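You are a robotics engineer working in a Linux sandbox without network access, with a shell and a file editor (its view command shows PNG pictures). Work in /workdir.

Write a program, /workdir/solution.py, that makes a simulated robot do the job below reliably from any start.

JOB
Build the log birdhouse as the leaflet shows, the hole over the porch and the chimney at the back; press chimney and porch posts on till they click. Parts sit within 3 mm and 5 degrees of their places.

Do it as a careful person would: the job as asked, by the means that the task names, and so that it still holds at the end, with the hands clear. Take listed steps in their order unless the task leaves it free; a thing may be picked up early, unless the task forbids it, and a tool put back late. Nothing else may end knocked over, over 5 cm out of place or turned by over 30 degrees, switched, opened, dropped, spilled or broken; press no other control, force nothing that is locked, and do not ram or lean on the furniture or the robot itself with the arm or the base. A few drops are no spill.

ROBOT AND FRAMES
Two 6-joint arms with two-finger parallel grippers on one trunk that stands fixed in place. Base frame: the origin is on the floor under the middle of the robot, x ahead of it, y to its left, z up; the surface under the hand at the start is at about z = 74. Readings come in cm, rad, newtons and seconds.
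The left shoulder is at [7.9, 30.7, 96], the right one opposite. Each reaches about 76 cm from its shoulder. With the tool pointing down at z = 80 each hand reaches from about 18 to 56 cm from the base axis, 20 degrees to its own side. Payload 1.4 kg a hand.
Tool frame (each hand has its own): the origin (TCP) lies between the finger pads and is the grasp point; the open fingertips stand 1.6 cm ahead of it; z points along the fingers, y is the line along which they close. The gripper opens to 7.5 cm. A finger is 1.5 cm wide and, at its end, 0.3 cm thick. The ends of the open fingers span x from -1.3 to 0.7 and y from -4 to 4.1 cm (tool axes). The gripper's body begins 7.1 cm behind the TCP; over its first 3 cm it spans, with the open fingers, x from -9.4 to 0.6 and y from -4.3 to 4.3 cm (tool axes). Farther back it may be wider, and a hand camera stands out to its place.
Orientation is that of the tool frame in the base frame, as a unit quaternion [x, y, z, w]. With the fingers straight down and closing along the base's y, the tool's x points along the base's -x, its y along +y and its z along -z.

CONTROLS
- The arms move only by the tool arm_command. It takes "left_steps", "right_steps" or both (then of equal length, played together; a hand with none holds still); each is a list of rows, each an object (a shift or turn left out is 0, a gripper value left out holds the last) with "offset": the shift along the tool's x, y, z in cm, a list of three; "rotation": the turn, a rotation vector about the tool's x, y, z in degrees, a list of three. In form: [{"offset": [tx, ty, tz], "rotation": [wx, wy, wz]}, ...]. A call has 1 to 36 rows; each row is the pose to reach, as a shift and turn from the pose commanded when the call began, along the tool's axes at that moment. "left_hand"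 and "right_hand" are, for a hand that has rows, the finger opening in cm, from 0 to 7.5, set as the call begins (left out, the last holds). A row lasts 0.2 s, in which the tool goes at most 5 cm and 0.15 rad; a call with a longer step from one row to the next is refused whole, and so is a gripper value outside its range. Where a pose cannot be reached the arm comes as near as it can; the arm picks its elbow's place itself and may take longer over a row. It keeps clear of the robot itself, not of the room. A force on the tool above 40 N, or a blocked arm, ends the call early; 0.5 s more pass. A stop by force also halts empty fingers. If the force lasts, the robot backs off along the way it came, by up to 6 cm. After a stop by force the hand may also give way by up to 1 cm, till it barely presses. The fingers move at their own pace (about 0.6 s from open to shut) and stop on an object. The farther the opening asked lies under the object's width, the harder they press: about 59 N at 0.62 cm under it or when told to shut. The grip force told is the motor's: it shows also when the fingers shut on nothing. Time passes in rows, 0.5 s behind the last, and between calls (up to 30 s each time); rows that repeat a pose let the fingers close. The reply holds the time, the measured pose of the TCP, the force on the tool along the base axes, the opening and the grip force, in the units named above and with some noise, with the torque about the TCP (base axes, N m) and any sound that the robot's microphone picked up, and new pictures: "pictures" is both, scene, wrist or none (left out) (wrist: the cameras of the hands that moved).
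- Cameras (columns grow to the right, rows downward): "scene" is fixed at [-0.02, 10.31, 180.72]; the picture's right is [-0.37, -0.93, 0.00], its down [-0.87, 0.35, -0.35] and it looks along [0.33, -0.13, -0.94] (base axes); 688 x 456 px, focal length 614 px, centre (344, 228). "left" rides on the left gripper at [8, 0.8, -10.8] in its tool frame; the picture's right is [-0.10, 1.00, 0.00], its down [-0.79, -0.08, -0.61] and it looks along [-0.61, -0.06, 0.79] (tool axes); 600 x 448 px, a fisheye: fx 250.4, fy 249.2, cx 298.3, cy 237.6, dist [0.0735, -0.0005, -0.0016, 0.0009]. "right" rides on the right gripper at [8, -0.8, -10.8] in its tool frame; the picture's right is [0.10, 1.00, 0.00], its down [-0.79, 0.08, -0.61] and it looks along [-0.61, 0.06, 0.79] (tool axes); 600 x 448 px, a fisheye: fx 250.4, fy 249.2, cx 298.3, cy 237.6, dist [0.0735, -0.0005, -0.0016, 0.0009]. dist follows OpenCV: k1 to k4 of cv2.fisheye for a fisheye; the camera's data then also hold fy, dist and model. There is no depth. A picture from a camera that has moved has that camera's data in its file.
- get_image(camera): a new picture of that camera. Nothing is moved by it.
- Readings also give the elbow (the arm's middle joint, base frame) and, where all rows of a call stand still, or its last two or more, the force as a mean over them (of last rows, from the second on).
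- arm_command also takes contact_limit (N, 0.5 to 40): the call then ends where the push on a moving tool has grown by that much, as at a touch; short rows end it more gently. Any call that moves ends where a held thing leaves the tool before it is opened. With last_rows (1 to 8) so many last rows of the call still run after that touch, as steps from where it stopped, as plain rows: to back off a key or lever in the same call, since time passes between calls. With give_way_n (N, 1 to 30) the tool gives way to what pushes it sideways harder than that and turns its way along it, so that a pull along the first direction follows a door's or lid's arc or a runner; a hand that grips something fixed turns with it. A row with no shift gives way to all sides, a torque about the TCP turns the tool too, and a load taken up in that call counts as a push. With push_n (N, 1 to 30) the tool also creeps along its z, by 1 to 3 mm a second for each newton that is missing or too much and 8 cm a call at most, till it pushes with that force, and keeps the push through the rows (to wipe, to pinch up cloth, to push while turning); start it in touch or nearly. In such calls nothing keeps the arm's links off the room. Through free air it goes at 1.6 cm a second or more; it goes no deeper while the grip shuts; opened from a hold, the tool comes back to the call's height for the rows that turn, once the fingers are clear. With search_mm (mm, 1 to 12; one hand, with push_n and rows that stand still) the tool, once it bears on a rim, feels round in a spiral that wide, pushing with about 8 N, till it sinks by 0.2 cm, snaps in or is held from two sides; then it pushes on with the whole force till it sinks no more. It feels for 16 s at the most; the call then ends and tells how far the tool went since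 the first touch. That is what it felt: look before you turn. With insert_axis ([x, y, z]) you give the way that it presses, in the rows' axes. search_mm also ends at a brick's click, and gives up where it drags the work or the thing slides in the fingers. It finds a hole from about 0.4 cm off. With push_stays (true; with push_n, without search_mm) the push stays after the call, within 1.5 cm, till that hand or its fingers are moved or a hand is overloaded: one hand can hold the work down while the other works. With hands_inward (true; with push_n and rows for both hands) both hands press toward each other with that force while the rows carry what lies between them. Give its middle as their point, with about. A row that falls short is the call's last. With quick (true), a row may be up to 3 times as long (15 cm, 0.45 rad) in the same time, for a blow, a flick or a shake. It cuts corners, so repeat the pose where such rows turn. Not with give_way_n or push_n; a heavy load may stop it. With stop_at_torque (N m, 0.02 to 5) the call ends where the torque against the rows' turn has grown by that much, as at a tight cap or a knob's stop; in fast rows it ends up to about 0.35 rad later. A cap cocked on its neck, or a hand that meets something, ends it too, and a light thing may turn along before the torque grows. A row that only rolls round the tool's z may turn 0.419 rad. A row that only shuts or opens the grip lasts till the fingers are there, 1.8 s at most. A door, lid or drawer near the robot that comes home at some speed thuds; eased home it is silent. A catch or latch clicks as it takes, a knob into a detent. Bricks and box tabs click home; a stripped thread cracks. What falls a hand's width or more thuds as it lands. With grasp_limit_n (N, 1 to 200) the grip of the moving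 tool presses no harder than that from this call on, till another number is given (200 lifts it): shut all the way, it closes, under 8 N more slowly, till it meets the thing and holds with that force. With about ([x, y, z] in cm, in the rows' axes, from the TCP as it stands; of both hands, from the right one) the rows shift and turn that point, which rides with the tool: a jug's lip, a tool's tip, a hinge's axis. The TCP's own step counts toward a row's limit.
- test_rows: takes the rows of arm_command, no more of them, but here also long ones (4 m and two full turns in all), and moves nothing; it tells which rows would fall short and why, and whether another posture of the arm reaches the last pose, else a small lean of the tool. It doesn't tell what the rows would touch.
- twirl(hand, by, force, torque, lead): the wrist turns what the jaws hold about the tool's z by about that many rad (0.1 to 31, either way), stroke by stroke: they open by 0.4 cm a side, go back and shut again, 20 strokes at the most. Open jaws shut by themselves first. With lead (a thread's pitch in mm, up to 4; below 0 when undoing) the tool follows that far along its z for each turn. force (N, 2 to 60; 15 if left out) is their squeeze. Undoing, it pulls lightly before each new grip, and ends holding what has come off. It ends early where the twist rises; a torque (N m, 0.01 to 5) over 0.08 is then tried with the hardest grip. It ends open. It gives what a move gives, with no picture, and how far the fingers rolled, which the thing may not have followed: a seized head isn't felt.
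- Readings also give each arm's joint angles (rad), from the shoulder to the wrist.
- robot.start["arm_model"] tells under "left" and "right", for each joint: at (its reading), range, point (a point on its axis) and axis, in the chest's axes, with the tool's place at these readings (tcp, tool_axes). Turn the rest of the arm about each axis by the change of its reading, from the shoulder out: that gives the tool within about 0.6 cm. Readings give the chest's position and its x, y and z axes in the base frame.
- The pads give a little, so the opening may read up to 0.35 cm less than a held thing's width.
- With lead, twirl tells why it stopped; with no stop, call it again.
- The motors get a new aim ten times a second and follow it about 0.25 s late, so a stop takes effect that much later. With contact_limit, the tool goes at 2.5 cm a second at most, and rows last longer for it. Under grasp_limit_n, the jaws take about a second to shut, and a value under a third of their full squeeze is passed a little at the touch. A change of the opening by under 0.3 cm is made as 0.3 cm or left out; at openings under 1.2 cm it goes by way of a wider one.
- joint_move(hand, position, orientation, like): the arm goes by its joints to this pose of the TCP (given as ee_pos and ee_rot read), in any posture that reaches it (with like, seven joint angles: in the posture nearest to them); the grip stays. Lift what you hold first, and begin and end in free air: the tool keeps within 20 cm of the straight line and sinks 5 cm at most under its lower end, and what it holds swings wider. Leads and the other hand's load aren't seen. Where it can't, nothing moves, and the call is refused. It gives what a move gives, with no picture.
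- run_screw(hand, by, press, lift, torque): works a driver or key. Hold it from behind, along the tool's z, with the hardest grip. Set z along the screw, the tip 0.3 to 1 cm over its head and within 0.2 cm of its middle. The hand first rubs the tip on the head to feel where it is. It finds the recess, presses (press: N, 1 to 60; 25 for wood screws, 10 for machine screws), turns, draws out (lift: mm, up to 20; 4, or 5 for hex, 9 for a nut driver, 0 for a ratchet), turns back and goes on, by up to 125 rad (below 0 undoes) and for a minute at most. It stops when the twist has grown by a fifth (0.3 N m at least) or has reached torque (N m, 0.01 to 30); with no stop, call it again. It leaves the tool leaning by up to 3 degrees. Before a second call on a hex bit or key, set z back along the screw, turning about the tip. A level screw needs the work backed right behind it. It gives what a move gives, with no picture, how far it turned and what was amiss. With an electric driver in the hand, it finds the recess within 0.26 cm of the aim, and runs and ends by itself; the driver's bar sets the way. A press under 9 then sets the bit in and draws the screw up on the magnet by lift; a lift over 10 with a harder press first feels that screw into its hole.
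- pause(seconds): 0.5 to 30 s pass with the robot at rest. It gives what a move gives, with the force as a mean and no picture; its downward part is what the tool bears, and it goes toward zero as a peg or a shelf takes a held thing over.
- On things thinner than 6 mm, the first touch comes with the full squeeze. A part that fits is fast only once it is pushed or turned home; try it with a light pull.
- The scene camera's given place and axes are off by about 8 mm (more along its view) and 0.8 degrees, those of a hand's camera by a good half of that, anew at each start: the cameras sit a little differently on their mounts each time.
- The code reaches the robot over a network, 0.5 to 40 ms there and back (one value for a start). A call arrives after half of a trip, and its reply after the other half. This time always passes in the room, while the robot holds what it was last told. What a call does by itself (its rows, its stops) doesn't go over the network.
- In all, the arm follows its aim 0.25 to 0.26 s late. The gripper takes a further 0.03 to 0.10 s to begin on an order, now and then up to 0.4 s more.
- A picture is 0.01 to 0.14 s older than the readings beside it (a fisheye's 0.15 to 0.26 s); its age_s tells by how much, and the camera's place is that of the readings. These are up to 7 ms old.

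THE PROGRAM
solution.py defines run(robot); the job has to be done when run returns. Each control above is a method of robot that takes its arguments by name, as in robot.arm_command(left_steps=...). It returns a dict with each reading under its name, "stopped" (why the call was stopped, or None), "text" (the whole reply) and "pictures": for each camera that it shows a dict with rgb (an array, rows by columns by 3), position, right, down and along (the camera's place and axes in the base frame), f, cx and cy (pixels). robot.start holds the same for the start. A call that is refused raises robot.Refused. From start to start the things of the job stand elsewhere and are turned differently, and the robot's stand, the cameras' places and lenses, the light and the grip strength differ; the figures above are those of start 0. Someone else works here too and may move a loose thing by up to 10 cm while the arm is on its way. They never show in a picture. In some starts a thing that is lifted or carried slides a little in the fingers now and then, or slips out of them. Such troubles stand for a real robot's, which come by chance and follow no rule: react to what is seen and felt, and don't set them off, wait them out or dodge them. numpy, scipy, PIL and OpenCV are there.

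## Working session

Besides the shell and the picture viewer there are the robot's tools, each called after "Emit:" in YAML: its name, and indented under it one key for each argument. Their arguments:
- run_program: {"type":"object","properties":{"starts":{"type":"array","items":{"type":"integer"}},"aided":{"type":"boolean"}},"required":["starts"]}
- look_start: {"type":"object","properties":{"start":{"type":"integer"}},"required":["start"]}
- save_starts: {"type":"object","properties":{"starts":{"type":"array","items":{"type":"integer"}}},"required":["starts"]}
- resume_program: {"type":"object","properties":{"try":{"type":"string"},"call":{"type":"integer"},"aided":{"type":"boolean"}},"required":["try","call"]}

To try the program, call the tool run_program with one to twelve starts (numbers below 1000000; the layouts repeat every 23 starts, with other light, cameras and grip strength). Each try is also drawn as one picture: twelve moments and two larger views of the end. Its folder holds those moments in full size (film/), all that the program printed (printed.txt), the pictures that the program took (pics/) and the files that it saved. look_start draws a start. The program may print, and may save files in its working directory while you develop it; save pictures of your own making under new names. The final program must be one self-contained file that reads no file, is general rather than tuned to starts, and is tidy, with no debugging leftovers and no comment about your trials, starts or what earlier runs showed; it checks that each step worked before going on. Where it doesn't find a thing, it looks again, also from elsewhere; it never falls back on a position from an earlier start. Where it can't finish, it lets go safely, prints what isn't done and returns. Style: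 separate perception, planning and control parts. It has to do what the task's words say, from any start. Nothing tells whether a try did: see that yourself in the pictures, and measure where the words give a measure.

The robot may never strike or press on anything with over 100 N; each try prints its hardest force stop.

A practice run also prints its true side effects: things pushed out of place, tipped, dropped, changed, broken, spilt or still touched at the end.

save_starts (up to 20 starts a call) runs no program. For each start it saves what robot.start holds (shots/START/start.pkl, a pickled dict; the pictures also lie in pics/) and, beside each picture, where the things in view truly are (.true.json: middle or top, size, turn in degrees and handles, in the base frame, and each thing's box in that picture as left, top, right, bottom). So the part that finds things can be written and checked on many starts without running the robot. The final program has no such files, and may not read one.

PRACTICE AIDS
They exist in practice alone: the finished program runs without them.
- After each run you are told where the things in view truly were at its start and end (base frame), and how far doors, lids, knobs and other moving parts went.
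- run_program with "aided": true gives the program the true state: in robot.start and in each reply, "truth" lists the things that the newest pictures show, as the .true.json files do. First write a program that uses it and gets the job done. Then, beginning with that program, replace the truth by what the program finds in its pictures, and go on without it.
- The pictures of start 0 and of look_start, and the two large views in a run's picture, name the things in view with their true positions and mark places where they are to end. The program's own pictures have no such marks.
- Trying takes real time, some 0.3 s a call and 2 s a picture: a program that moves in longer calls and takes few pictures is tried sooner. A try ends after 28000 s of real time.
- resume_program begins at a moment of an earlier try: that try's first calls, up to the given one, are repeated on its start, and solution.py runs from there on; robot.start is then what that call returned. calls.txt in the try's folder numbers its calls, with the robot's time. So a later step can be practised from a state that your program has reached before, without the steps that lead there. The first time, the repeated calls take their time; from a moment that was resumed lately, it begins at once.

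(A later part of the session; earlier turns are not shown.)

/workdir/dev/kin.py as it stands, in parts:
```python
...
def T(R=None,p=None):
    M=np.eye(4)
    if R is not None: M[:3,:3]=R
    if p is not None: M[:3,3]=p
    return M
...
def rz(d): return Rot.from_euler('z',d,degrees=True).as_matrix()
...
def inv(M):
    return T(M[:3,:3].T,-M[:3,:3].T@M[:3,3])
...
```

Emit:
run_program:
  starts: [0,1,12,14]
  aided: true

```text
start 0: the program ran to its end; ended at 190 s after 140 calls; force stops 2, the hardest at 43 N; side effects: none; picture: runs/005_start0/film.png
truly, at the start (base frame, cm): birdhouse floor middle [41.3, -11.7, 79.4], turned -179.0 degrees; long plain log middle [27.5, 1.8, 75.0], turned 7.0 degrees; long plain log middle [46.9, 6.0, 75.0], turned -5.0 degrees; short plain log middle [24.7, -11.3, 75.0], turned -136.0 degrees; short plain log middle [31.8, -26.4, 75.0], turned -9.0 degrees; long plain log middle [28.5, 8.9, 75.0], turned 5.0 degrees; long plain log middle [47.1, 10.5, 75.0], turned -1.0 degrees; short green log middle [27.2, -32.1, 75.0], turned 7.0 degrees; short green log middle [33.6, -45.7, 75.0], turned -5.0 degrees; long green log middle [29.4, 14.7, 75.0], turned 6.0 degrees; long green log middle [47.0, 20.0, 75.0], turned -6.0 degrees; short plain log middle [30.2, -37.2, 75.0], turned 0.0 degrees; short plain log middle [29.7, -40.7, 75.0], turned 1.0 degrees; long plain log middle [28.0, 20.5, 75.0], turned -3.0 degrees; long plain log middle [47.5, 14.7, 75.0], turned -1.0 degrees; gable with a hole middle [26.7, 25.4, 77.7], turned 7.0 degrees
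truly, at the end (base frame, cm): birdhouse floor middle [37.3, -29.9, 79.4], turned -116.0 degrees; long plain log middle [30.0, 4.7, 75.0], turned 12.0 degrees; long plain log middle [46.9, 6.0, 75.0], turned -5.0 degrees; short plain log middle [24.7, -11.3, 75.0], turned -136.0 degrees; short plain log middle [28.8, -36.3, 75.0], turned -26.0 degrees; long plain log middle [28.5, 8.9, 75.0], turned 5.0 degrees; long plain log middle [47.1, 10.5, 75.0], turned -1.0 degrees; short green log middle [24.9, -36.7, 75.0], turned -26.0 degrees; short green log middle [33.6, -45.9, 75.0], turned -6.0 degrees; long green log middle [29.4, 14.7, 75.0], turned 6.0 degrees; long green log middle [47.0, 20.0, 75.0], turned -6.0 degrees; short plain log middle [29.3, -41.3, 75.0], turned -7.0 degrees; short plain log middle [29.0, -43.3, 75.0], turned -7.0 degrees; long plain log middle [28.0, 20.5, 75.0], turned -3.0 degrees; long plain log middle [47.5, 14.7, 75.0], turned -1.0 degrees; gable with a hole middle [26.7, 25.4, 77.7], turned 7.0 degrees
.03 -0.08] [ 0.02  0.06 -0.01] F [1.2, 0.9, 0.3] w 7.48 None real 1.2
right t 150.6 goal [45.44 -9.91 92.  ] err [0.02 0.14 0.03] [ 0.03 -0.1  -0.13] F [-0.4, -0.2, -0.2] w 7.48 None real 1.6
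right t 156.1 goal [ 42.74 -21.9   90.58] err [ 0.   -0.01 -0.06] [ 0.16 -0.03  0.43] F [-0.4, 0.1, -0.2] w 7.48 None real 1.9
right t 157.6 goal [31.46  0.19 88.47] err [  9.16 -17.86   1.54] [-29.27  39.67 131.58] F [0.0, -0.6, -0.1] w 7.48 None real 0.6
right t 161.6 goal [ 49.39 -25.19  93.46] err [ -5.63  27.1  -12.71] [-16.72  25.18  82.19] F [0.6, 0.2, 0.1] w 7.48 None real 1.3
right t 163.8 goal [49.51 -5.47 88.82] err [-25.98   7.67 -11.12] [-16.75  25.81  82.23] F [0.5, 1.6, -0.6] w 7.48 None real 0.8
right t 165.1 goal [37.18 -0.27 89.03] err [-14.46   0.96 -10.42] [-17.79  -3.29 -51.71] F [-0.5, 1.3, -0.2] w 7.48 None real 0.7
right t 165.9 goal [ 33.19 -27.56  91.04] err [-10.48  28.24 -12.44] [-24.58  13.99  43.53] F [1.4, 0.1, -0.4] w 7.48 None real 0.4
right t 168.0 goal [ 53.48 -29.15  92.9 ] err [-24.86  32.27 -13.69] [-38.19  26.64  18.42] F [1.2, 0.1, 0.6] w 7.48 stopped in row 8 (right hand): the force on the tool passed its limit at 40 N (the readings are from after the stop); the commanded pose is now the measured one real 1.0
right t 168.7 goal [30.64 -3.85 94.5 ] err [ -1.74   7.35 -15.56] [ -1.79  22.17 -30.71] F [0.0, 0.7, 0.8] w 7.48 None real 0.4
right t 172.8 goal [ 44.07 -23.95  90.3 ] err [-12.4   18.72 -13.81] [17.04 29.15  0.62] F [2.0, 3.8, 4.3] w 7.45 stopped in row 15 (right hand): the force on the tool passed its limit at 43 N (the readings are from after the stop); the commanded pose is now the measured one real 1.6
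right t 174.5 goal [ 32. -42.  98.] err [ -8.23  15.45 -13.31] [13.24 29.26  0.46] F [-0.9, 0.9, 0.5] w 7.48 None real 1.0
left t 177.2 goal [40. 12. 95.] err [ 0.16 -0.3  -0.02] [-0.8  -0.11 -0.34] F [-2.1, 1.5, -0.6] w 2.02 None real 2.0
right t 180.5 goal [36. -6. 99.] err [-6.74 14.46 -7.98] [12.1  29.95  0.52] F [-0.8, -0.2, 0.2] w 7.48 None real 1.1
left t 184.3 goal [40. 14. 95.] err [ 0.26 -0.27 -0.02] [-0.32  0.16 -0.  ] F [-1.5, 0.5, -0.5] w 2.02 None real 1.1
right t 185.0 goal [36. -6. 99.] err [-6.73 14.47 -7.97] [12.1  29.95  0.52] F [-0.9, -0.7, 0.4] w 7.48 None real 0.4
left t 189.7 goal [40. 10. 95.] err [ 0.2  -0.21 -0.11] [-0.33  0.24 -0.23] F [-0.3, -0.8, -0.3] w 2.02 None real 1.6
right t 190.4 goal [36. -6. 99.] err [-6.72 14.48 -7.96] [12.1  29.95  0.52] F [-0.4, -0.1, 0.3] w 7.48 None real 0.2

start 1: the program ran to its end; ended at 203 s after 140 calls; force stops 0; side effects: none; picture: runs/005_start1/film.png
truly, at the start (base frame, cm): birdhouse floor middle [52.0, -2.3, 79.4], turned -96.0 degrees; long plain log middle [35.5, 0.8, 75.0], turned -108.0 degrees; long plain log middle [56.8, 11.8, 75.0], turned 0.0 degrees; short plain log middle [37.8, -16.3, 75.0], turned -10.0 degrees; short plain log middle [38.0, -21.5, 75.0], turned 0.0 degrees; long plain log middle [36.7, 11.1, 75.0], turned 1.0 degrees; long plain log middle [57.5, 15.5, 75.0], turned 0.0 degrees; short green log middle [38.5, -26.7, 75.0], turned -11.0 degrees; short green log middle [52.8, -37.9, 75.0], turned 2.0 degrees; long green log middle [38.2, 16.6, 75.0], turned 12.0 degrees; long green log middle [59.7, 29.3, 75.0], turned -8.0 degrees; short plain log middle [36.3, -32.2, 75.0], turned 7.0 degrees; short plain log middle [37.4,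 -39.5, 75.0], turned 28.0 degrees; long plain log middle [38.4, 23.7, 75.0], turned -6.0 degrees; long plain log middle [57.1, 22.8, 75.0], turned 1.0 degrees; gable with a hole middle [41.7, 31.2, 77.7], turned -4.0 degrees
truly, at the end (base frame, cm): birdhouse floor middle [52.0, -2.3, 79.4], turned -96.0 degrees; long plain log middle [35.5, 0.8, 75.0], turned -108.0 degrees; long plain log middle [56.8, 11.8, 75.0], turned 0.0 degrees; short plain log middle [37.8, -16.3, 75.0], turned -10.0 degrees; short plain log middle [38.0, -21.5, 75.0], turned 0.0 degrees; long plain log middle [36.7, 11.1, 75.0], turned 1.0 degrees; long plain log middle [57.5, 15.5, 75.0], turned 0.0 degrees; short green log middle [38.5, -26.7, 75.0], turned -11.0 degrees; short green log middle [52.8, -37.9, 75.0], turned 2.0 degrees; long green log middle [38.2, 16.6, 75.0], turned 12.0 degrees; long green log middle [59.7, 29.3, 75.0], turned -8.0 degrees; short plain log middle [36.3, -32.2, 75.0], turned 7.0 degrees; short plain log middle [37.4, -39.5, 75.0], turned 28.0 degrees; long plain log middle [38.4, 23.7, 75.0], turned -6.0 degrees; long plain log middle [57.1, 22.8, 75.0], turned 1.0 degrees; gable with a hole middle [41.7, 31.2, 77.7], turned -4.0 degrees
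48] err [0.08 0.07 0.1 ] [ 0.15 -0.15  0.42] F [-1.0, 0.0, -0.5] w 7.5 None real 1.5
right t 153.8 goal [ 35.05 -14.37  90.45] err [ 0.04  0.01 -0.  ] [-0.23 -0.26 -0.24] F [0.5, 0.8, 0.3] w 7.5 None real 0.7
right t 156.2 goal [33.89 -3.67 91.43] err [ 0.02 -0.1   0.1 ] [0.34 0.14 0.18] F [-0.4, -0.2, -0.3] w 7.5 None real 0.8
right t 158.2 goal [ 36.42 -23.09  88.5 ] err [ 0.16 -0.04 -0.14] [ 0.03  0.07 -0.24] F [0.2, -0.5, 0.9] w 7.5 None real 0.6
right t 160.9 goal [ 37.07 -11.13  92.63] err [-0.11  0.03 -0.04] [ 0.02 -0.02 -0.32] F [1.2, 0.1, -0.4] w 7.5 None real 1.0
right t 163.2 goal [44.64 -2.75 94.66] err [ 0.07 -0.13  0.1 ] [ 0.32 -0.    0.03] F [-1.7, -1.0, -0.5] w 7.5 None real 0.8
right t 165.2 goal [29.57 -9.05 91.03] err [-0.05 -0.09  0.04] [-0.1  -0.05  0.29] F [-0.4, 0.7, 0.2] w 7.5 None real 0.6
right t 167.7 goal [ 43.75 -33.47  88.63] err [-0.1  -0.05  0.2 ] [-0.4  -0.26  0.17] F [-1.5, 0.4, -0.2] w 7.5 None real 0.8
right t 169.9 goal [47.35 -9.86 88.63] err [0.08 0.33 0.1 ] [0.33 0.11 0.02] F [-0.3, -0.1, -0.1] w 7.5 None real 0.7
right t 172.4 goal [ 38.62 -26.9   90.06] err [0.12 0.03 0.09] [-0.28 -0.26  0.25] F [0.9, 0.0, 0.0] w 7.5 None real 0.8
right t 173.9 goal [ 32.02 -27.78  91.43] err [ 0.18 -0.1   0.13] [0.13 0.08 0.06] F [1.3, -0.3, -0.3] w 7.5 None real 0.5
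right t 179.5 goal [ 37.84 -19.07  94.7 ] err [ 0.16 -0.02 -0.  ] [ 0.01  0.04 -0.26] F [-0.5, 0.3, 0.4] w 7.5 None real 1.7
right t 182.1 goal [ 51.4  -27.18  91.42] err [ 0.17 -0.01  0.06] [-0.14 -0.1   0.26] F [1.4, 0.1, 0.3] w 7.5 None real 0.8
right t 185.2 goal [ 29.56 -28.69  92.47] err [ 0.15 -0.05  0.05] [-0.13  0.15  0.15] F [0.7, -0.1, 0.6] w 7.5 None real 0.9
right t 186.9 goal [ 32. -42.  98.] err [-0.07  0.07 -0.02] [ 0.11  0.   -0.11] F [-1.5, 0.3, -0.7] w 7.5 None real 0.6
left t 189.7 goal [40. 12. 95.] err [ 0.26 -0.25  0.18] [-0.34 -0.11  0.  ] F [0.5, -0.2, 0.2] w 2.0 None real 0.8
right t 193.0 goal [36. -6. 99.] err [-0.08  0.25  0.09] [-0.07 -0.15 -0.05] F [-1.9, -0.1, 0.7] w 7.5 None real 1.0
left t 196.7 goal [40. 14. 95.] err [-0.04  0.15 -0.1 ] [0.24 0.08 0.16] F [0.1, 0.3, -0.4] w 2.0 None real 1.2
right t 197.4 goal [36. -6. 99.] err [-0.07  0.25  0.1 ] [-0.07 -0.15 -0.05] F [-0.2, -0.7, 0.0] w 7.5 None real 0.3
left t 202.2 goal [40. 10. 95.] err [-0.11  0.09 -0.12] [ 0.21  0.44 -0.12] F [0.8, 0.1, 0.7] w 2.0 None real 1.5
right t 202.9 goal [36. -6. 99.] err [-0.06  0.25  0.11] [-0.07 -0.15 -0.05] F [-0.6, 0.0, -0.9] w 7.5 None real 0.3

start 12: the program ran to its end; ended at 177 s after 140 calls; force stops 0; side effects: none; picture: runs/005_start12/film.png
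truly, at the start (base frame, cm): birdhouse floor middle [48.2, -4.0, 79.4], turned -85.0 degrees; long plain log middle [32.7, 10.6, 75.0], turned 3.0 degrees; long plain log middle [53.2, 9.4, 75.0], turned -5.0 degrees; short plain log middle [31.1, -5.1, 75.0], turned 56.0 degrees; short plain log middle [32.8, -17.9, 75.0], turned 9.0 degrees; long plain log middle [32.6, 15.4, 75.0], turned -2.0 degrees; long plain log middle [50.9, 15.4, 75.0], turned 5.0 degrees; short green log middle [31.2, -24.3, 75.0], turned -6.0 degrees; short green log middle [42.3, -42.3, 75.0], turned 179.0 degrees; long green log middle [33.5, 20.3, 75.0], turned 0.0 degrees; long green log middle [52.4, 26.2, 75.0], turned 2.0 degrees; short plain log middle [32.9, -30.7, 75.0], turned 13.0 degrees; short plain log middle [32.1, -36.0, 75.0], turned 0.0 degrees; long plain log middle [34.5, 25.5, 75.0], turned 0.0 degrees; long plain log middle [54.2, 20.1, 75.0], turned -3.0 degrees; gable with a hole middle [34.2, 30.1, 77.7], turned -7.0 degrees
truly, at the end (base frame, cm): birdhouse floor middle [48.2, -4.0, 79.4], turned -85.0 degrees; long plain log middle [32.7, 10.6, 75.0], turned 3.0 degrees; long plain log middle [53.2, 9.4, 75.0], turned -5.0 degrees; short plain log middle [31.1, -5.1, 75.0], turned 56.0 degrees; short plain log middle [32.8, -17.9, 75.0], turned 9.0 degrees; long plain log middle [32.6, 15.4, 75.0], turned -2.0 degrees; long plain log middle [50.9, 15.4, 75.0], turned 5.0 degrees; short green log middle [31.2, -24.3, 75.0], turned -6.0 degrees; short green log middle [42.3, -42.3, 75.0], turned 179.0 degrees; long green log middle [33.5, 20.3, 75.0], turned 0.0 degrees; long green log middle [52.4, 26.2, 75.0], turned 2.0 degrees; short plain log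 middle [32.9, -30.7, 75.0], turned 13.0 degrees; short plain log middle [32.1, -36.0, 75.0], turned 0.0 degrees; long plain log middle [34.5, 25.5, 75.0], turned 0.0 degrees; long plain log middle [54.2, 20.1, 75.0], turned -3.0 degrees; gable with a hole middle [34.2, 30.1, 77.7], turned -7.0 degrees
.04] F [1.0, 0.0, 1.4] w 7.45 None real 0.7
right t 123.6 goal [39.24 -4.25 88.99] err [-0.04  0.07 -0.  ] [-0.26 -0.29  0.25] F [1.1, 0.7, 0.7] w 7.45 None real 0.9
right t 127.0 goal [ 35.65 -19.13  92.27] err [ 0.02  0.15 -0.07] [-0.18  0.11  0.06] F [0.8, 0.9, -1.2] w 7.45 None real 1.1
right t 130.8 goal [30.47 -7.11 92.24] err [ 0.01 -0.1  -0.01] [ 0.13 -0.13  0.21] F [-0.9, -0.2, 0.2] w 7.45 None real 1.3
right t 135.4 goal [41.26 -9.57 89.21] err [ 0.02  0.09 -0.07] [-0.17 -0.2  -0.06] F [-0.8, -0.8, 0.0] w 7.45 None real 1.5
right t 140.2 goal [ 30.09 -14.03  92.16] err [-0.01  0.08 -0.09] [-0.01 -0.03 -0.03] F [0.4, -0.2, 0.2] w 7.45 None real 1.5
right t 142.6 goal [ 50.25 -31.44  94.85] err [-0.03  0.12  0.4 ] [-0.5  -0.29 -0.24] F [-1.6, 0.3, -0.7] w 7.45 None real 0.9
right t 146.0 goal [ 48.72 -17.07  92.96] err [0.13 0.07 0.12] [-0.3  -0.18 -0.25] F [1.2, 0.0, 1.3] w 7.45 None real 1.2
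right t 148.2 goal [ 28.32 -18.17  94.85] err [-0.1   0.17 -0.03] [0.22 0.25 0.14] F [1.9, -0.1, 0.7] w 7.45 None real 0.8
right t 151.2 goal [ 41.52 -13.82  92.1 ] err [ 0.13 -0.08 -0.04] [-0.06 -0.13  0.04] F [-1.6, 0.1, -0.3] w 7.45 None real 1.0
right t 153.2 goal [46.    1.83 93.51] err [-0.18 -0.02 -0.08] [-0.08  0.15  0.05] F [1.1, 2.0, 0.8] w 7.45 None real 0.6
right t 156.0 goal [ 31.61 -30.21  91.47] err [ 0.04  0.23 -0.15] [ 0.09 -0.08  0.  ] F [-1.2, -1.1, -1.0] w 7.45 None real 1.0
right t 159.0 goal [44.28 -0.85 90.86] err [-0.08 -0.17  0.29] [-0.22 -0.19 -0.27] F [-0.3, 0.1, -0.9] w 7.45 None real 1.0
right t 161.2 goal [37.33 -7.92 94.47] err [-0.   -0.02 -0.08] [0.04 0.03 0.27] F [0.5, 0.9, 0.1] w 7.45 None real 0.7
right t 163.6 goal [ 32. -42.  98.] err [ 0.21 -0.18 -0.22] [ 0.23 -0.46  0.11] F [-0.1, -0.6, 0.4] w 7.45 None real 0.8
left t 164.8 goal [40. 12. 95.] err [-17.29 -14.78  -8.38] [   7.63  -50.76 -115.09] F [0.2, 0.7, -0.3] w 2.0 None real 0.5
right t 168.2 goal [36. -6. 99.] err [-0.16  0.09 -0.12] [-0.37  0.33 -0.2 ] F [-0.5, -0.7, 0.2] w 7.45 None real 1.1
left t 170.6 goal [40. 14. 95.] err [-16.29 -17.54  -7.35] [ -9.07 -46.42 -79.97] F [0.4, -1.4, 2.0] w 2.0 None real 0.7
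right t 171.3 goal [36. -6. 99.] err [-0.15  0.09 -0.12] [-0.37  0.33 -0.2 ] F [-0.1, -0.4, 0.0] w 7.45 None real 0.3
left t 176.1 goal [40. 10. 95.] err [-20.01 -13.81  -9.09] [ -7.31 -45.96 -81.06] F [0.7, -0.3, -1.0] w 2.0 None real 1.2
right t 176.9 goal [36. -6. 99.] err [-0.14  0.1  -0.11] [-0.37  0.33 -0.2 ] F [-1.4, -0.1, 0.2] w 7.45 None real 0.2

start 14: the program ran to its end; ended at 192 s after 140 calls; force stops 0; side effects: none; picture: runs/005_start14/film.png
truly, at the start (base frame, cm): birdhouse floor middle [48.3, -1.2, 79.4], turned -90.0 degrees; long plain log middle [35.2, 10.6, 75.0], turned 3.0 degrees; long plain log middle [52.5, 10.5, 75.0], turned 0.0 degrees; short plain log middle [32.5, -1.6, 75.0], turned 122.0 degrees; short plain log middle [36.2, -15.1, 75.0], turned 5.0 degrees; long plain log middle [35.1, 15.3, 75.0], turned 4.0 degrees; long plain log middle [58.3, 15.2, 75.0], turned 6.0 degrees; short green log middle [35.8, -25.5, 75.0], turned 180.0 degrees; short green log middle [33.5, -41.6, 75.0], turned 175.0 degrees; long green log middle [31.7, 19.9, 75.0], turned 2.0 degrees; long green log middle [57.8, 24.7, 75.0], turned -5.0 degrees; short plain log middle [31.3, -30.1, 75.0], turned -6.0 degrees; short plain log middle [35.1, -34.8, 75.0], turned 3.0 degrees; long plain log middle [32.0, 26.5, 75.0], turned -15.0 degrees; long plain log middle [53.7, 19.9, 75.0], turned -2.0 degrees; gable with a hole middle [40.6, 36.3, 77.7], turned -13.0 degrees
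truly, at the end (base frame, cm): birdhouse floor middle [48.4, -4.2, 79.4], turned -92.0 degrees; long plain log middle [35.2, 10.6, 75.0], turned 3.0 degrees; long plain log middle [52.5, 10.5, 75.0], turned 0.0 degrees; short plain log middle [32.5, -1.6, 75.0], turned 122.0 degrees; short plain log middle [36.2, -15.1, 75.0], turned 5.0 degrees; long plain log middle [35.1, 15.3, 75.0], turned 4.0 degrees; long plain log middle [58.3, 15.2, 75.0], turned 6.0 degrees; short green log middle [35.8, -25.5, 75.0], turned 180.0 degrees; short green log middle [33.5, -41.6, 75.0], turned 175.0 degrees; long green log middle [31.7, 19.9, 75.0], turned 2.0 degrees; long green log middle [57.8, 24.7, 75.0], turned -5.0 degrees; short plain log middle [31.3, -30.1, 75.0], turned -6.0 degrees; short plain log middle [35.1, -34.8, 75.0], turned 3.0 degrees; long plain log middle [32.0, 26.5, 75.0], turned -15.0 degrees; long plain log middle [53.7, 19.9, 75.0], turned -2.0 degrees; gable with a hole middle [40.6, 36.3, 77.7], turned -13.0 degrees
  0.1   0.01] [ 0.06 -0.25  0.27] F [-0.3, 0.7, -0.4] w 7.5 None real 0.7
right t 136.1 goal [ 47.2  -32.4   88.97] err [-0.07 -0.03  0.01] [-0.07  0.01  0.37] F [-2.5, -0.5, 0.8] w 7.5 None real 1.0
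right t 138.9 goal [28.67 -5.16 90.49] err [-0.13  0.09 -0.18] [0.51 0.22 0.38] F [0.1, -0.8, 0.1] w 7.5 None real 1.0
right t 140.6 goal [40.74 -5.52 93.79] err [0.04 0.03 0.14] [-0.08 -0.28  0.07] F [-1.9, -0.6, -0.5] w 7.5 None real 0.6
right t 142.4 goal [40.04 -2.15 88.09] err [-0.05  0.02 -0.06] [ 0.18 -0.   -0.05] F [0.9, 0.7, -0.6] w 7.5 None real 0.5
right t 145.1 goal [ 28.41 -33.42  92.79] err [-0.11 -0.19  0.14] [-0.03  0.12 -0.05] F [-1.6, -0.4, -0.4] w 7.5 None real 0.9
right t 147.5 goal [35.81 -7.57 92.54] err [ 0.07 -0.1  -0.13] [ 0.17  0.16 -0.1 ] F [-1.3, -1.4, -1.0] w 7.5 None real 0.8
right t 150.3 goal [ 28.14 -12.16  88.31] err [-0.04 -0.04 -0.04] [0.06 0.1  0.07] F [-0.1, -0.3, -0.3] w 7.5 None real 0.9
right t 154.0 goal [44.73 -7.51 94.44] err [-0.08  0.01 -0.05] [ 0.49  0.   -0.34] F [0.0, -1.6, -0.9] w 7.5 None real 1.2
right t 156.3 goal [ 29.17 -28.48  88.53] err [-0.02  0.12 -0.12] [-0.31  0.25  0.16] F [0.7, 0.7, 0.6] w 7.5 None real 0.8
right t 160.9 goal [ 43.27 -25.18  92.64] err [-0.08 -0.1  -0.11] [-0.02 -0.06  0.34] F [1.3, 0.5, -0.4] w 7.5 None real 1.3
right t 166.7 goal [ 29.56 -12.52  92.44] err [-0.12 -0.11 -0.01] [-0.01  0.27 -0.06] F [0.9, 0.5, 0.2] w 7.5 None real 1.9
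right t 170.6 goal [ 41.93 -10.21  89.57] err [-0.13 -0.1   0.07] [ 0.14 -0.22  0.39] F [0.9, -1.3, 0.0] w 7.5 None real 1.3
right t 173.4 goal [45.35 -7.07 93.3 ] err [-0.04 -0.14 -0.2 ] [-0.13  0.04 -0.49] F [0.0, 0.3, -0.6] w 7.5 None real 0.9
right t 175.9 goal [ 32. -42.  98.] err [-0.07  0.04 -0.07] [-0.11 -0.23  0.  ] F [-0.3, -0.2, 0.0] w 7.5 None real 0.8
left t 178.7 goal [40. 12. 95.] err [ 0.   -0.07  0.12] [-0.57  0.    0.  ] F [-0.4, 1.2, -0.2] w 1.97 None real 1.0
right t 182.0 goal [36. -6. 99.] err [-0.09  0.04 -0.14] [-0.2   0.01 -0.35] F [-1.0, -0.8, -0.5] w 7.5 None real 0.9
left t 185.7 goal [40. 14. 95.] err [-0.04 -0.01 -0.04] [0.   0.   0.16] F [0.8, -0.9, 0.4] w 1.97 None real 1.0
right t 186.5 goal [36. -6. 99.] err [-0.08  0.05 -0.13] [-0.2   0.01 -0.35] F [-1.2, -0.9, -0.1] w 7.5 None real 0.4
left t 191.2 goal [40. 10. 95.] err [-0.07  0.08 -0.07] [ 0.03  0.25 -0.27] F [1.2, 0.2, -0.5] w 1.97 None real 1.5
right t 191.9 goal [36. -6. 99.] err [-0.07  0.05 -0.12] [-0.2   0.01 -0.35] F [-0.3, -0.5, -0.6] w 7.5 None real 0.2
```

```bash
ls /workdir/runs
```

```text
003_start1
004_start0
005_start0
005_start1
005_start12
005_start14
```

```bash
cd /workdir; cat > dev/vis0.py <<'E'
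import numpy as np, cv2
from scipy.spatial import ConvexHull
from kin import *
def skew(v): return np.array([[0,-v[2],v[1]],[v[2],0,-v[0]],[-v[1],v[0],0]])
def exp6(d): return T(Rot.from_rotvec(d[3:]).as_matrix(),d[:3])
def log6(M): return np.r_[M[:3,3],Rot.from_matrix(M[:3,:3]).as_rotvec()]
def app(M,P): return np.asarray(P)@M[:3,:3].T+M[:3,3]
class Pic:
    def __init__(s,p):
        s.rgb=p['rgb']; s.C0=T(Rot.from_matrix(np.array([p['right'],p['down'],p['along']]).T).as_matrix(),p['position']); s.C=s.C0.copy()
        s.f=np.array([p['f'],p.get('fy',p['f'])]); s.c=np.array([p['cx'],p['cy']])-0.5
        s.k=np.array(p['dist']) if p.get('model')=='fisheye' else None
        im=s.rgb.astype(np.float32)
        s.feat=cv2.GaussianBlur(np.dstack([im.mean(2),1.0*(im[...,0]-im[...,2]),1.5*(im[...,1]-(im[...,0]+im[...,2])/2)]),(0,0),0.6)
    def proj_c(s,X):
        if s.k is None: return X[...,:2]/X[...,2:]*s.f+s.c
        r=np.hypot(X[...,0],X[...,1])+1e-9; th=np.arctan2(r,X[...,2]); t2=th*th
        td=th*(1+t2*(s.k[0]+t2*(s.k[1]+t2*(s.k[2]+t2*s.k[3]))))
        return X[...,:2]*(td/r)[...,None]*s.f+s.c
    def proj(s,P): return s.proj_c(app(inv(s.C),P))
    def ray_c(s,uv):
        m=(np.asarray(uv,float)-s.c)/s.f
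        if s.k is None:
            v=np.concatenate([m,np.ones_like(m[...,:1])],-1); return v/np.linalg.norm(v,axis=-1,keepdims=True)
        td=np.linalg.norm(m,axis=-1)+1e-9; th=td.copy()
        for _ in range(8):
            t2=th*th; th=td/(1+t2*(s.k[0]+t2*(s.k[1]+t2*(s.k[2]+t2*s.k[3]))))
        return np.concatenate([m*(np.sin(th)/td)[...,None],np.cos(th)[...,None]],-1)
    def ray(s,uv): return s.ray_c(uv)@s.C[:3,:3].T
    def on_z(s,uv,z):
        d=s.ray(uv); return s.C[:3,3]+d*((z-s.C[2,3])/d[...,2])[...,None]
def planes(V):
    H=ConvexHull(V); E=np.unique(np.round(H.equations,5),axis=0)
    keep=[]
    for e in E:
        if not any(np.abs(e-k).max()<1e-3 for k in keep): keep.append(e)
    return np.array(keep)
class Model:
    def __init__(s,parts,rings=(),step=0.3,crease=55):
        s.V=[np.array(v,float) for v in parts]; s.PL=[planes(v) for v in s.V]
        rows=[];s.edges=[]
        for k,(V,PL) in enumerate(zip(s.V,s.PL)):
            on=np.abs(V@PL[:,:3].T+PL[:,3])<1e-3
            for i in range(len(PL)):
                for j in range(i):
                    c=V[on[:,i]&on[:,j]]
                    if len(c)<2: continue
                    n1,n2=PL[i,:3],PL[j,:3]; t=np.cross(n1,n2); t/=np.linalg.norm(t)
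                    a,b=c[np.argmin(c@t)],c[np.argmax(c@t)]; L=np.linalg.norm(b-a)
                    if L<0.15: continue
                    m=max(1,int(L/step)); P=a+(b-a)*((np.arange(m)+.5)/m)[:,None]
                    ok=np.ones(m,bool)
                    for u,v in((n1,n2),(n2,n1)):
                        d=v-u*(u@v); d/=np.linalg.norm(d); Q=P+0.02*d-0.004*u
                        for l,O in enumerate(s.PL):
                            if l!=k: ok&=(Q@O[:,:3].T+O[:,3]).max(1)>0
                    if ok.any():
                        for p in P[ok]: rows.append(np.r_[p,t,n1,n2,n1@n2<np.cos(np.radians(crease)),len(s.edges)])
                        s.edges.append((k,a,b,n1,n2))
        for c,n,r in rings:
            c=np.array(c,float);n=np.array(n,float); a=np.cross(n,[.3,.5,.7]);a/=np.linalg.norm(a);b=np.cross(n,a)
            for ph in np.arange(12)*np.pi/6:
                e=a*np.cos(ph)+b*np.sin(ph); rows.append(np.r_[c+r*e,np.cross(n,e),n,n,2,len(s.edges)])
            s.edges.append((-1,c,c,n,n))
        R=np.array(rows); s.p,s.t,s.n1,s.n2,s.kind,s.id=R[:,:3],R[:,3:6],R[:,6:9],R[:,9:12],R[:,12].astype(int),R[:,13].astype(int)
        A=np.vstack(s.V); s.mid=(A.min(0)+A.max(0))/2; s.rad=np.linalg.norm(A-s.mid,axis=1).max(); s.box=(A.min(0),A.max(0))
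        m=max(len(p) for p in s.PL); s.PA=np.array([np.vstack([p,np.tile(p[:1],(m-len(p),1))]) for p in s.PL])
    def hides(s,M,eye,P,grow=0.0,short=0.12):
        Mi=inv(M); e=app(Mi,eye); D=app(Mi,P)-e; L=np.linalg.norm(D,axis=1); U=D/L[:,None]
        with np.errstate(divide='ignore',invalid='ignore'):
            a=(s.box[0]-grow-e)/U; b=(s.box[1]+grow-e)/U
        t0=np.minimum(a,b).max(1); t1=np.maximum(a,b).min(1)
        near=np.flatnonzero((t0<t1)&(t0<L)&(t1>0)); out=np.zeros(len(P),bool)
        if len(near):
            den=np.einsum('nk,mpk->nmp',U[near],s.PA[...,:3]); num=-(s.PA[...,:3]@e+s.PA[...,3]-grow)
            t=num/np.where(np.abs(den)<1e-9,1e-9,den)
            t0=np.where(den<-1e-9,t,0).max(2); t1=np.where(den>=-1e-9,t,1e9).min(2)
            out[near]=(t0<np.minimum(t1,L[near,None]-short)).any(1)
        return out
def prism(prof,axis,a,b):
    prof=np.array(prof,float)
    return np.vstack([np.insert(prof,axis,v,axis=1) for v in(a,b)])
def ngon(r,n=8,c=(0,0)):
    a=(np.arange(n)+.5)*2*np.pi/n; return np.c_[np.cos(a),np.sin(a)]*r/np.cos(np.pi/n)+c
def box(x0,x1,y0,y1,z0,z1): return prism([(x0,y0),(x1,y0),(x1,y1),(x0,y1)],2,z0,z1)
def lathe(c,rz,n=12): return np.vstack([np.insert(ngon(r,n,c),2,z,axis=1) for r,z in rz])
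def visible(pic,k,scene,mask=None):
    m,M=scene[k]; eye=pic.C[:3,3]; e=app(inv(M),eye); v=e-m.p; v/=np.linalg.norm(v,axis=1)[:,None]
    a=(v*m.n1).sum(1); b=(v*m.n2).sum(1); hi=np.maximum(a,b); lo=np.minimum(a,b)
    ok=(hi>0)&((lo<=0)|((m.kind>0)&(lo>0.25)))
    idx=np.flatnonzero(ok); P=app(M,m.p[idx]); uv=pic.proj(P); H,W=pic.rgb.shape[:2]
    ok=(uv>4).all(1)&(uv<[W-5,H-5]).all(1)&(np.linalg.norm(uv-pic.c,axis=1)<292)
    if mask is not None: ok[ok]=~mask[uv[ok,1].astype(int),uv[ok,0].astype(int)]
    idx=idx[ok];P=P[ok]
    for j,(o,O) in enumerate(scene):
        if not len(idx): break
        h=o.hides(O,eye,P,-0.01 if j==k else 0.05,0.05 if j==k else 0.3); idx=idx[~h];P=P[~h]
    return idx
def measure(pic,P,Tn,reach,sig):
    uv=pic.proj(P); t=pic.proj(P+0.01*Tn)-uv; t/=np.linalg.norm(t,axis=1)[:,None]+1e-12; n=np.c_[-t[:,1],t[:,0]]
    o=np.arange(-reach-1.5,reach+1.6,0.5); pr=0
    for w in(-1.2,0,1.2):
        G=(uv[:,None]+o[None,:,None]*n[:,None]+w*t[:,None]).astype(np.float32)
        pr=pr+cv2.remap(pic.feat,G[...,0],G[...,1],cv2.INTER_CUBIC,borderMode=cv2.BORDER_REPLICATE)/3
    g=np.linalg.norm(pr[:,2:]-pr[:,:-2],axis=2); o=o[1:-1]
    pk=(g[:,1:-1]>=g[:,:-2])&(g[:,1:-1]>g[:,2:])
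    sc=np.where(pk,g[:,1:-1],0)*np.exp(-0.5*(o[1:-1]/sig)**2); j=sc.argmax(1)+1; i=np.arange(len(P))
    a,b,c=g[i,j-1],g[i,j],g[i,j+1]; d=o[j]+0.25*(a-c)/np.minimum(a-2*b+c,-1e-6)
    b=np.where(sc.max(1)>0,b,0)
    return uv+n*np.clip(d,-reach-1,reach+1)[:,None],n,b
def dproj(pic,X,n):
    u=pic.proj_c(X); return np.stack([((pic.proj_c(X+1e-4*e)-u)*n).sum(1)/1e-4 for e in np.eye(3)],1),u
def draw(pic,scene,sc=2,mask=None,col=(255,0,255)):
    im=cv2.resize(pic.rgb[...,::-1],None,fx=sc,fy=sc,interpolation=cv2.INTER_CUBIC)
    for k,(m,M) in enumerate(scene):
        i=visible(pic,k,scene,mask)
        for u in pic.proj(app(M,m.p[i])): cv2.circle(im,tuple(int(round(x*16)) for x in (u+.5)*sc-.5),12,col,-1,cv2.LINE_AA,4)
    return im
E
cat > dev/mod0.py <<'E'
from vis0 import *
OCT=ngon(1.0); NT=1.1
WAIST=[(1,.414),(.914,.5),(-.914,.5),(-1,.414),(-1,-.414),(-.914,-.5),(.914,-.5),(1,-.414)]
def log_model(L):
    h=L-2.2
    parts=[prism(OCT,0,-h+NT,h-NT)]+[prism(p,0,s*a,s*b) for s in(1,-1) for p,a,b in((OCT,h+NT,L),(WAIST,h-NT,h+NT))]
    return Model(parts,[((s*h,0,z*.5),(0,0,z),0.38) for s in(1,-1) for z in(1,-1)])
LONG=log_model(7.8);SHORT=log_model(6.5)
PT=1.0;YC=2.3
def floor_model():
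    parts=[box(-8.5,8.5,-9.6,9.6,0,PT)]
    half=[(1,0),(1,.414),(.414,1),(-.414,1),(-1,.414),(-1,0)]; low=[(1,0),(1,.414),(.914,.5),(-.914,.5),(-1,.414),(-1,0)]
    for sx in(1,-1):
        o=np.array([sx*5.6,PT])
        parts.append(prism(half+o,1,YC-4.3+NT,YC+4.3-NT))
        for sy in(1,-1):
            parts+=[prism(half+o,1,YC+sy*(4.3+NT),YC+sy*6.5),prism(low+o,1,YC+sy*(4.3-NT),YC+sy*(4.3+NT))]
            parts.append(lathe((sx*5.6,YC+sy*4.3),[(.3,PT+.4),(.3,10.4),(.17,10.8)]))
        parts.append(lathe((sx*5,-8.2),[(.3,PT-.1),(.3,PT+.8),(.17,PT+1.0)]))
    return Model(parts)
FLOOR=floor_model()
GABLE=Model([prism([(-7.8,0),(7.8,0),(7.8,1.4),(0,7.3),(-7.8,1.4)],1,-.8,.8)])
def truth_scene(things):
    S=[]
    for t in things:
        n=t['name']; c=np.array(t['centre'],float)
        m=FLOOR if 'floor' in n else GABLE if 'gable' in n else LONG if 'long' in n else SHORT if 'short' in n else None
        if m is None: continue
        if m in(FLOOR,GABLE): c[2]=74
        S.append((m,T(rz(t['yaw']),c)))
    return S
E
cat > /tmp/a.py <<'E'
import sys; sys.path.insert(0,'/workdir/dev')
from mod0 import *
import pickle
d=pickle.load(open('runs/005_start1/data.pkl','rb'))
S=truth_scene(d['start']['truth']['things'] if isinstance(d['start']['truth'],dict) else d['start']['truth'])
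ims=[draw(Pic(d['D'][k]['pic']),S,1.5) for k in(8,12,40,45)]
cv2.imwrite('/tmp/m1.png',np.vstack([np.hstack(ims[:2]),np.hstack(ims[2:])]))
print(type(d['start']['truth']), d['D'][8]['truth'][:1])
E
python3 /tmp/a.py
```

```text
<class 'list'> [{'name': 'birdhouse floor', 'centre': [52.0, -2.3, 79.4], 'size': [17.0, 19.2, 10.8], 'yaw': -96.0, 'tilt': 0, 'foot_top_z': [74.0, 84.8]}]
```

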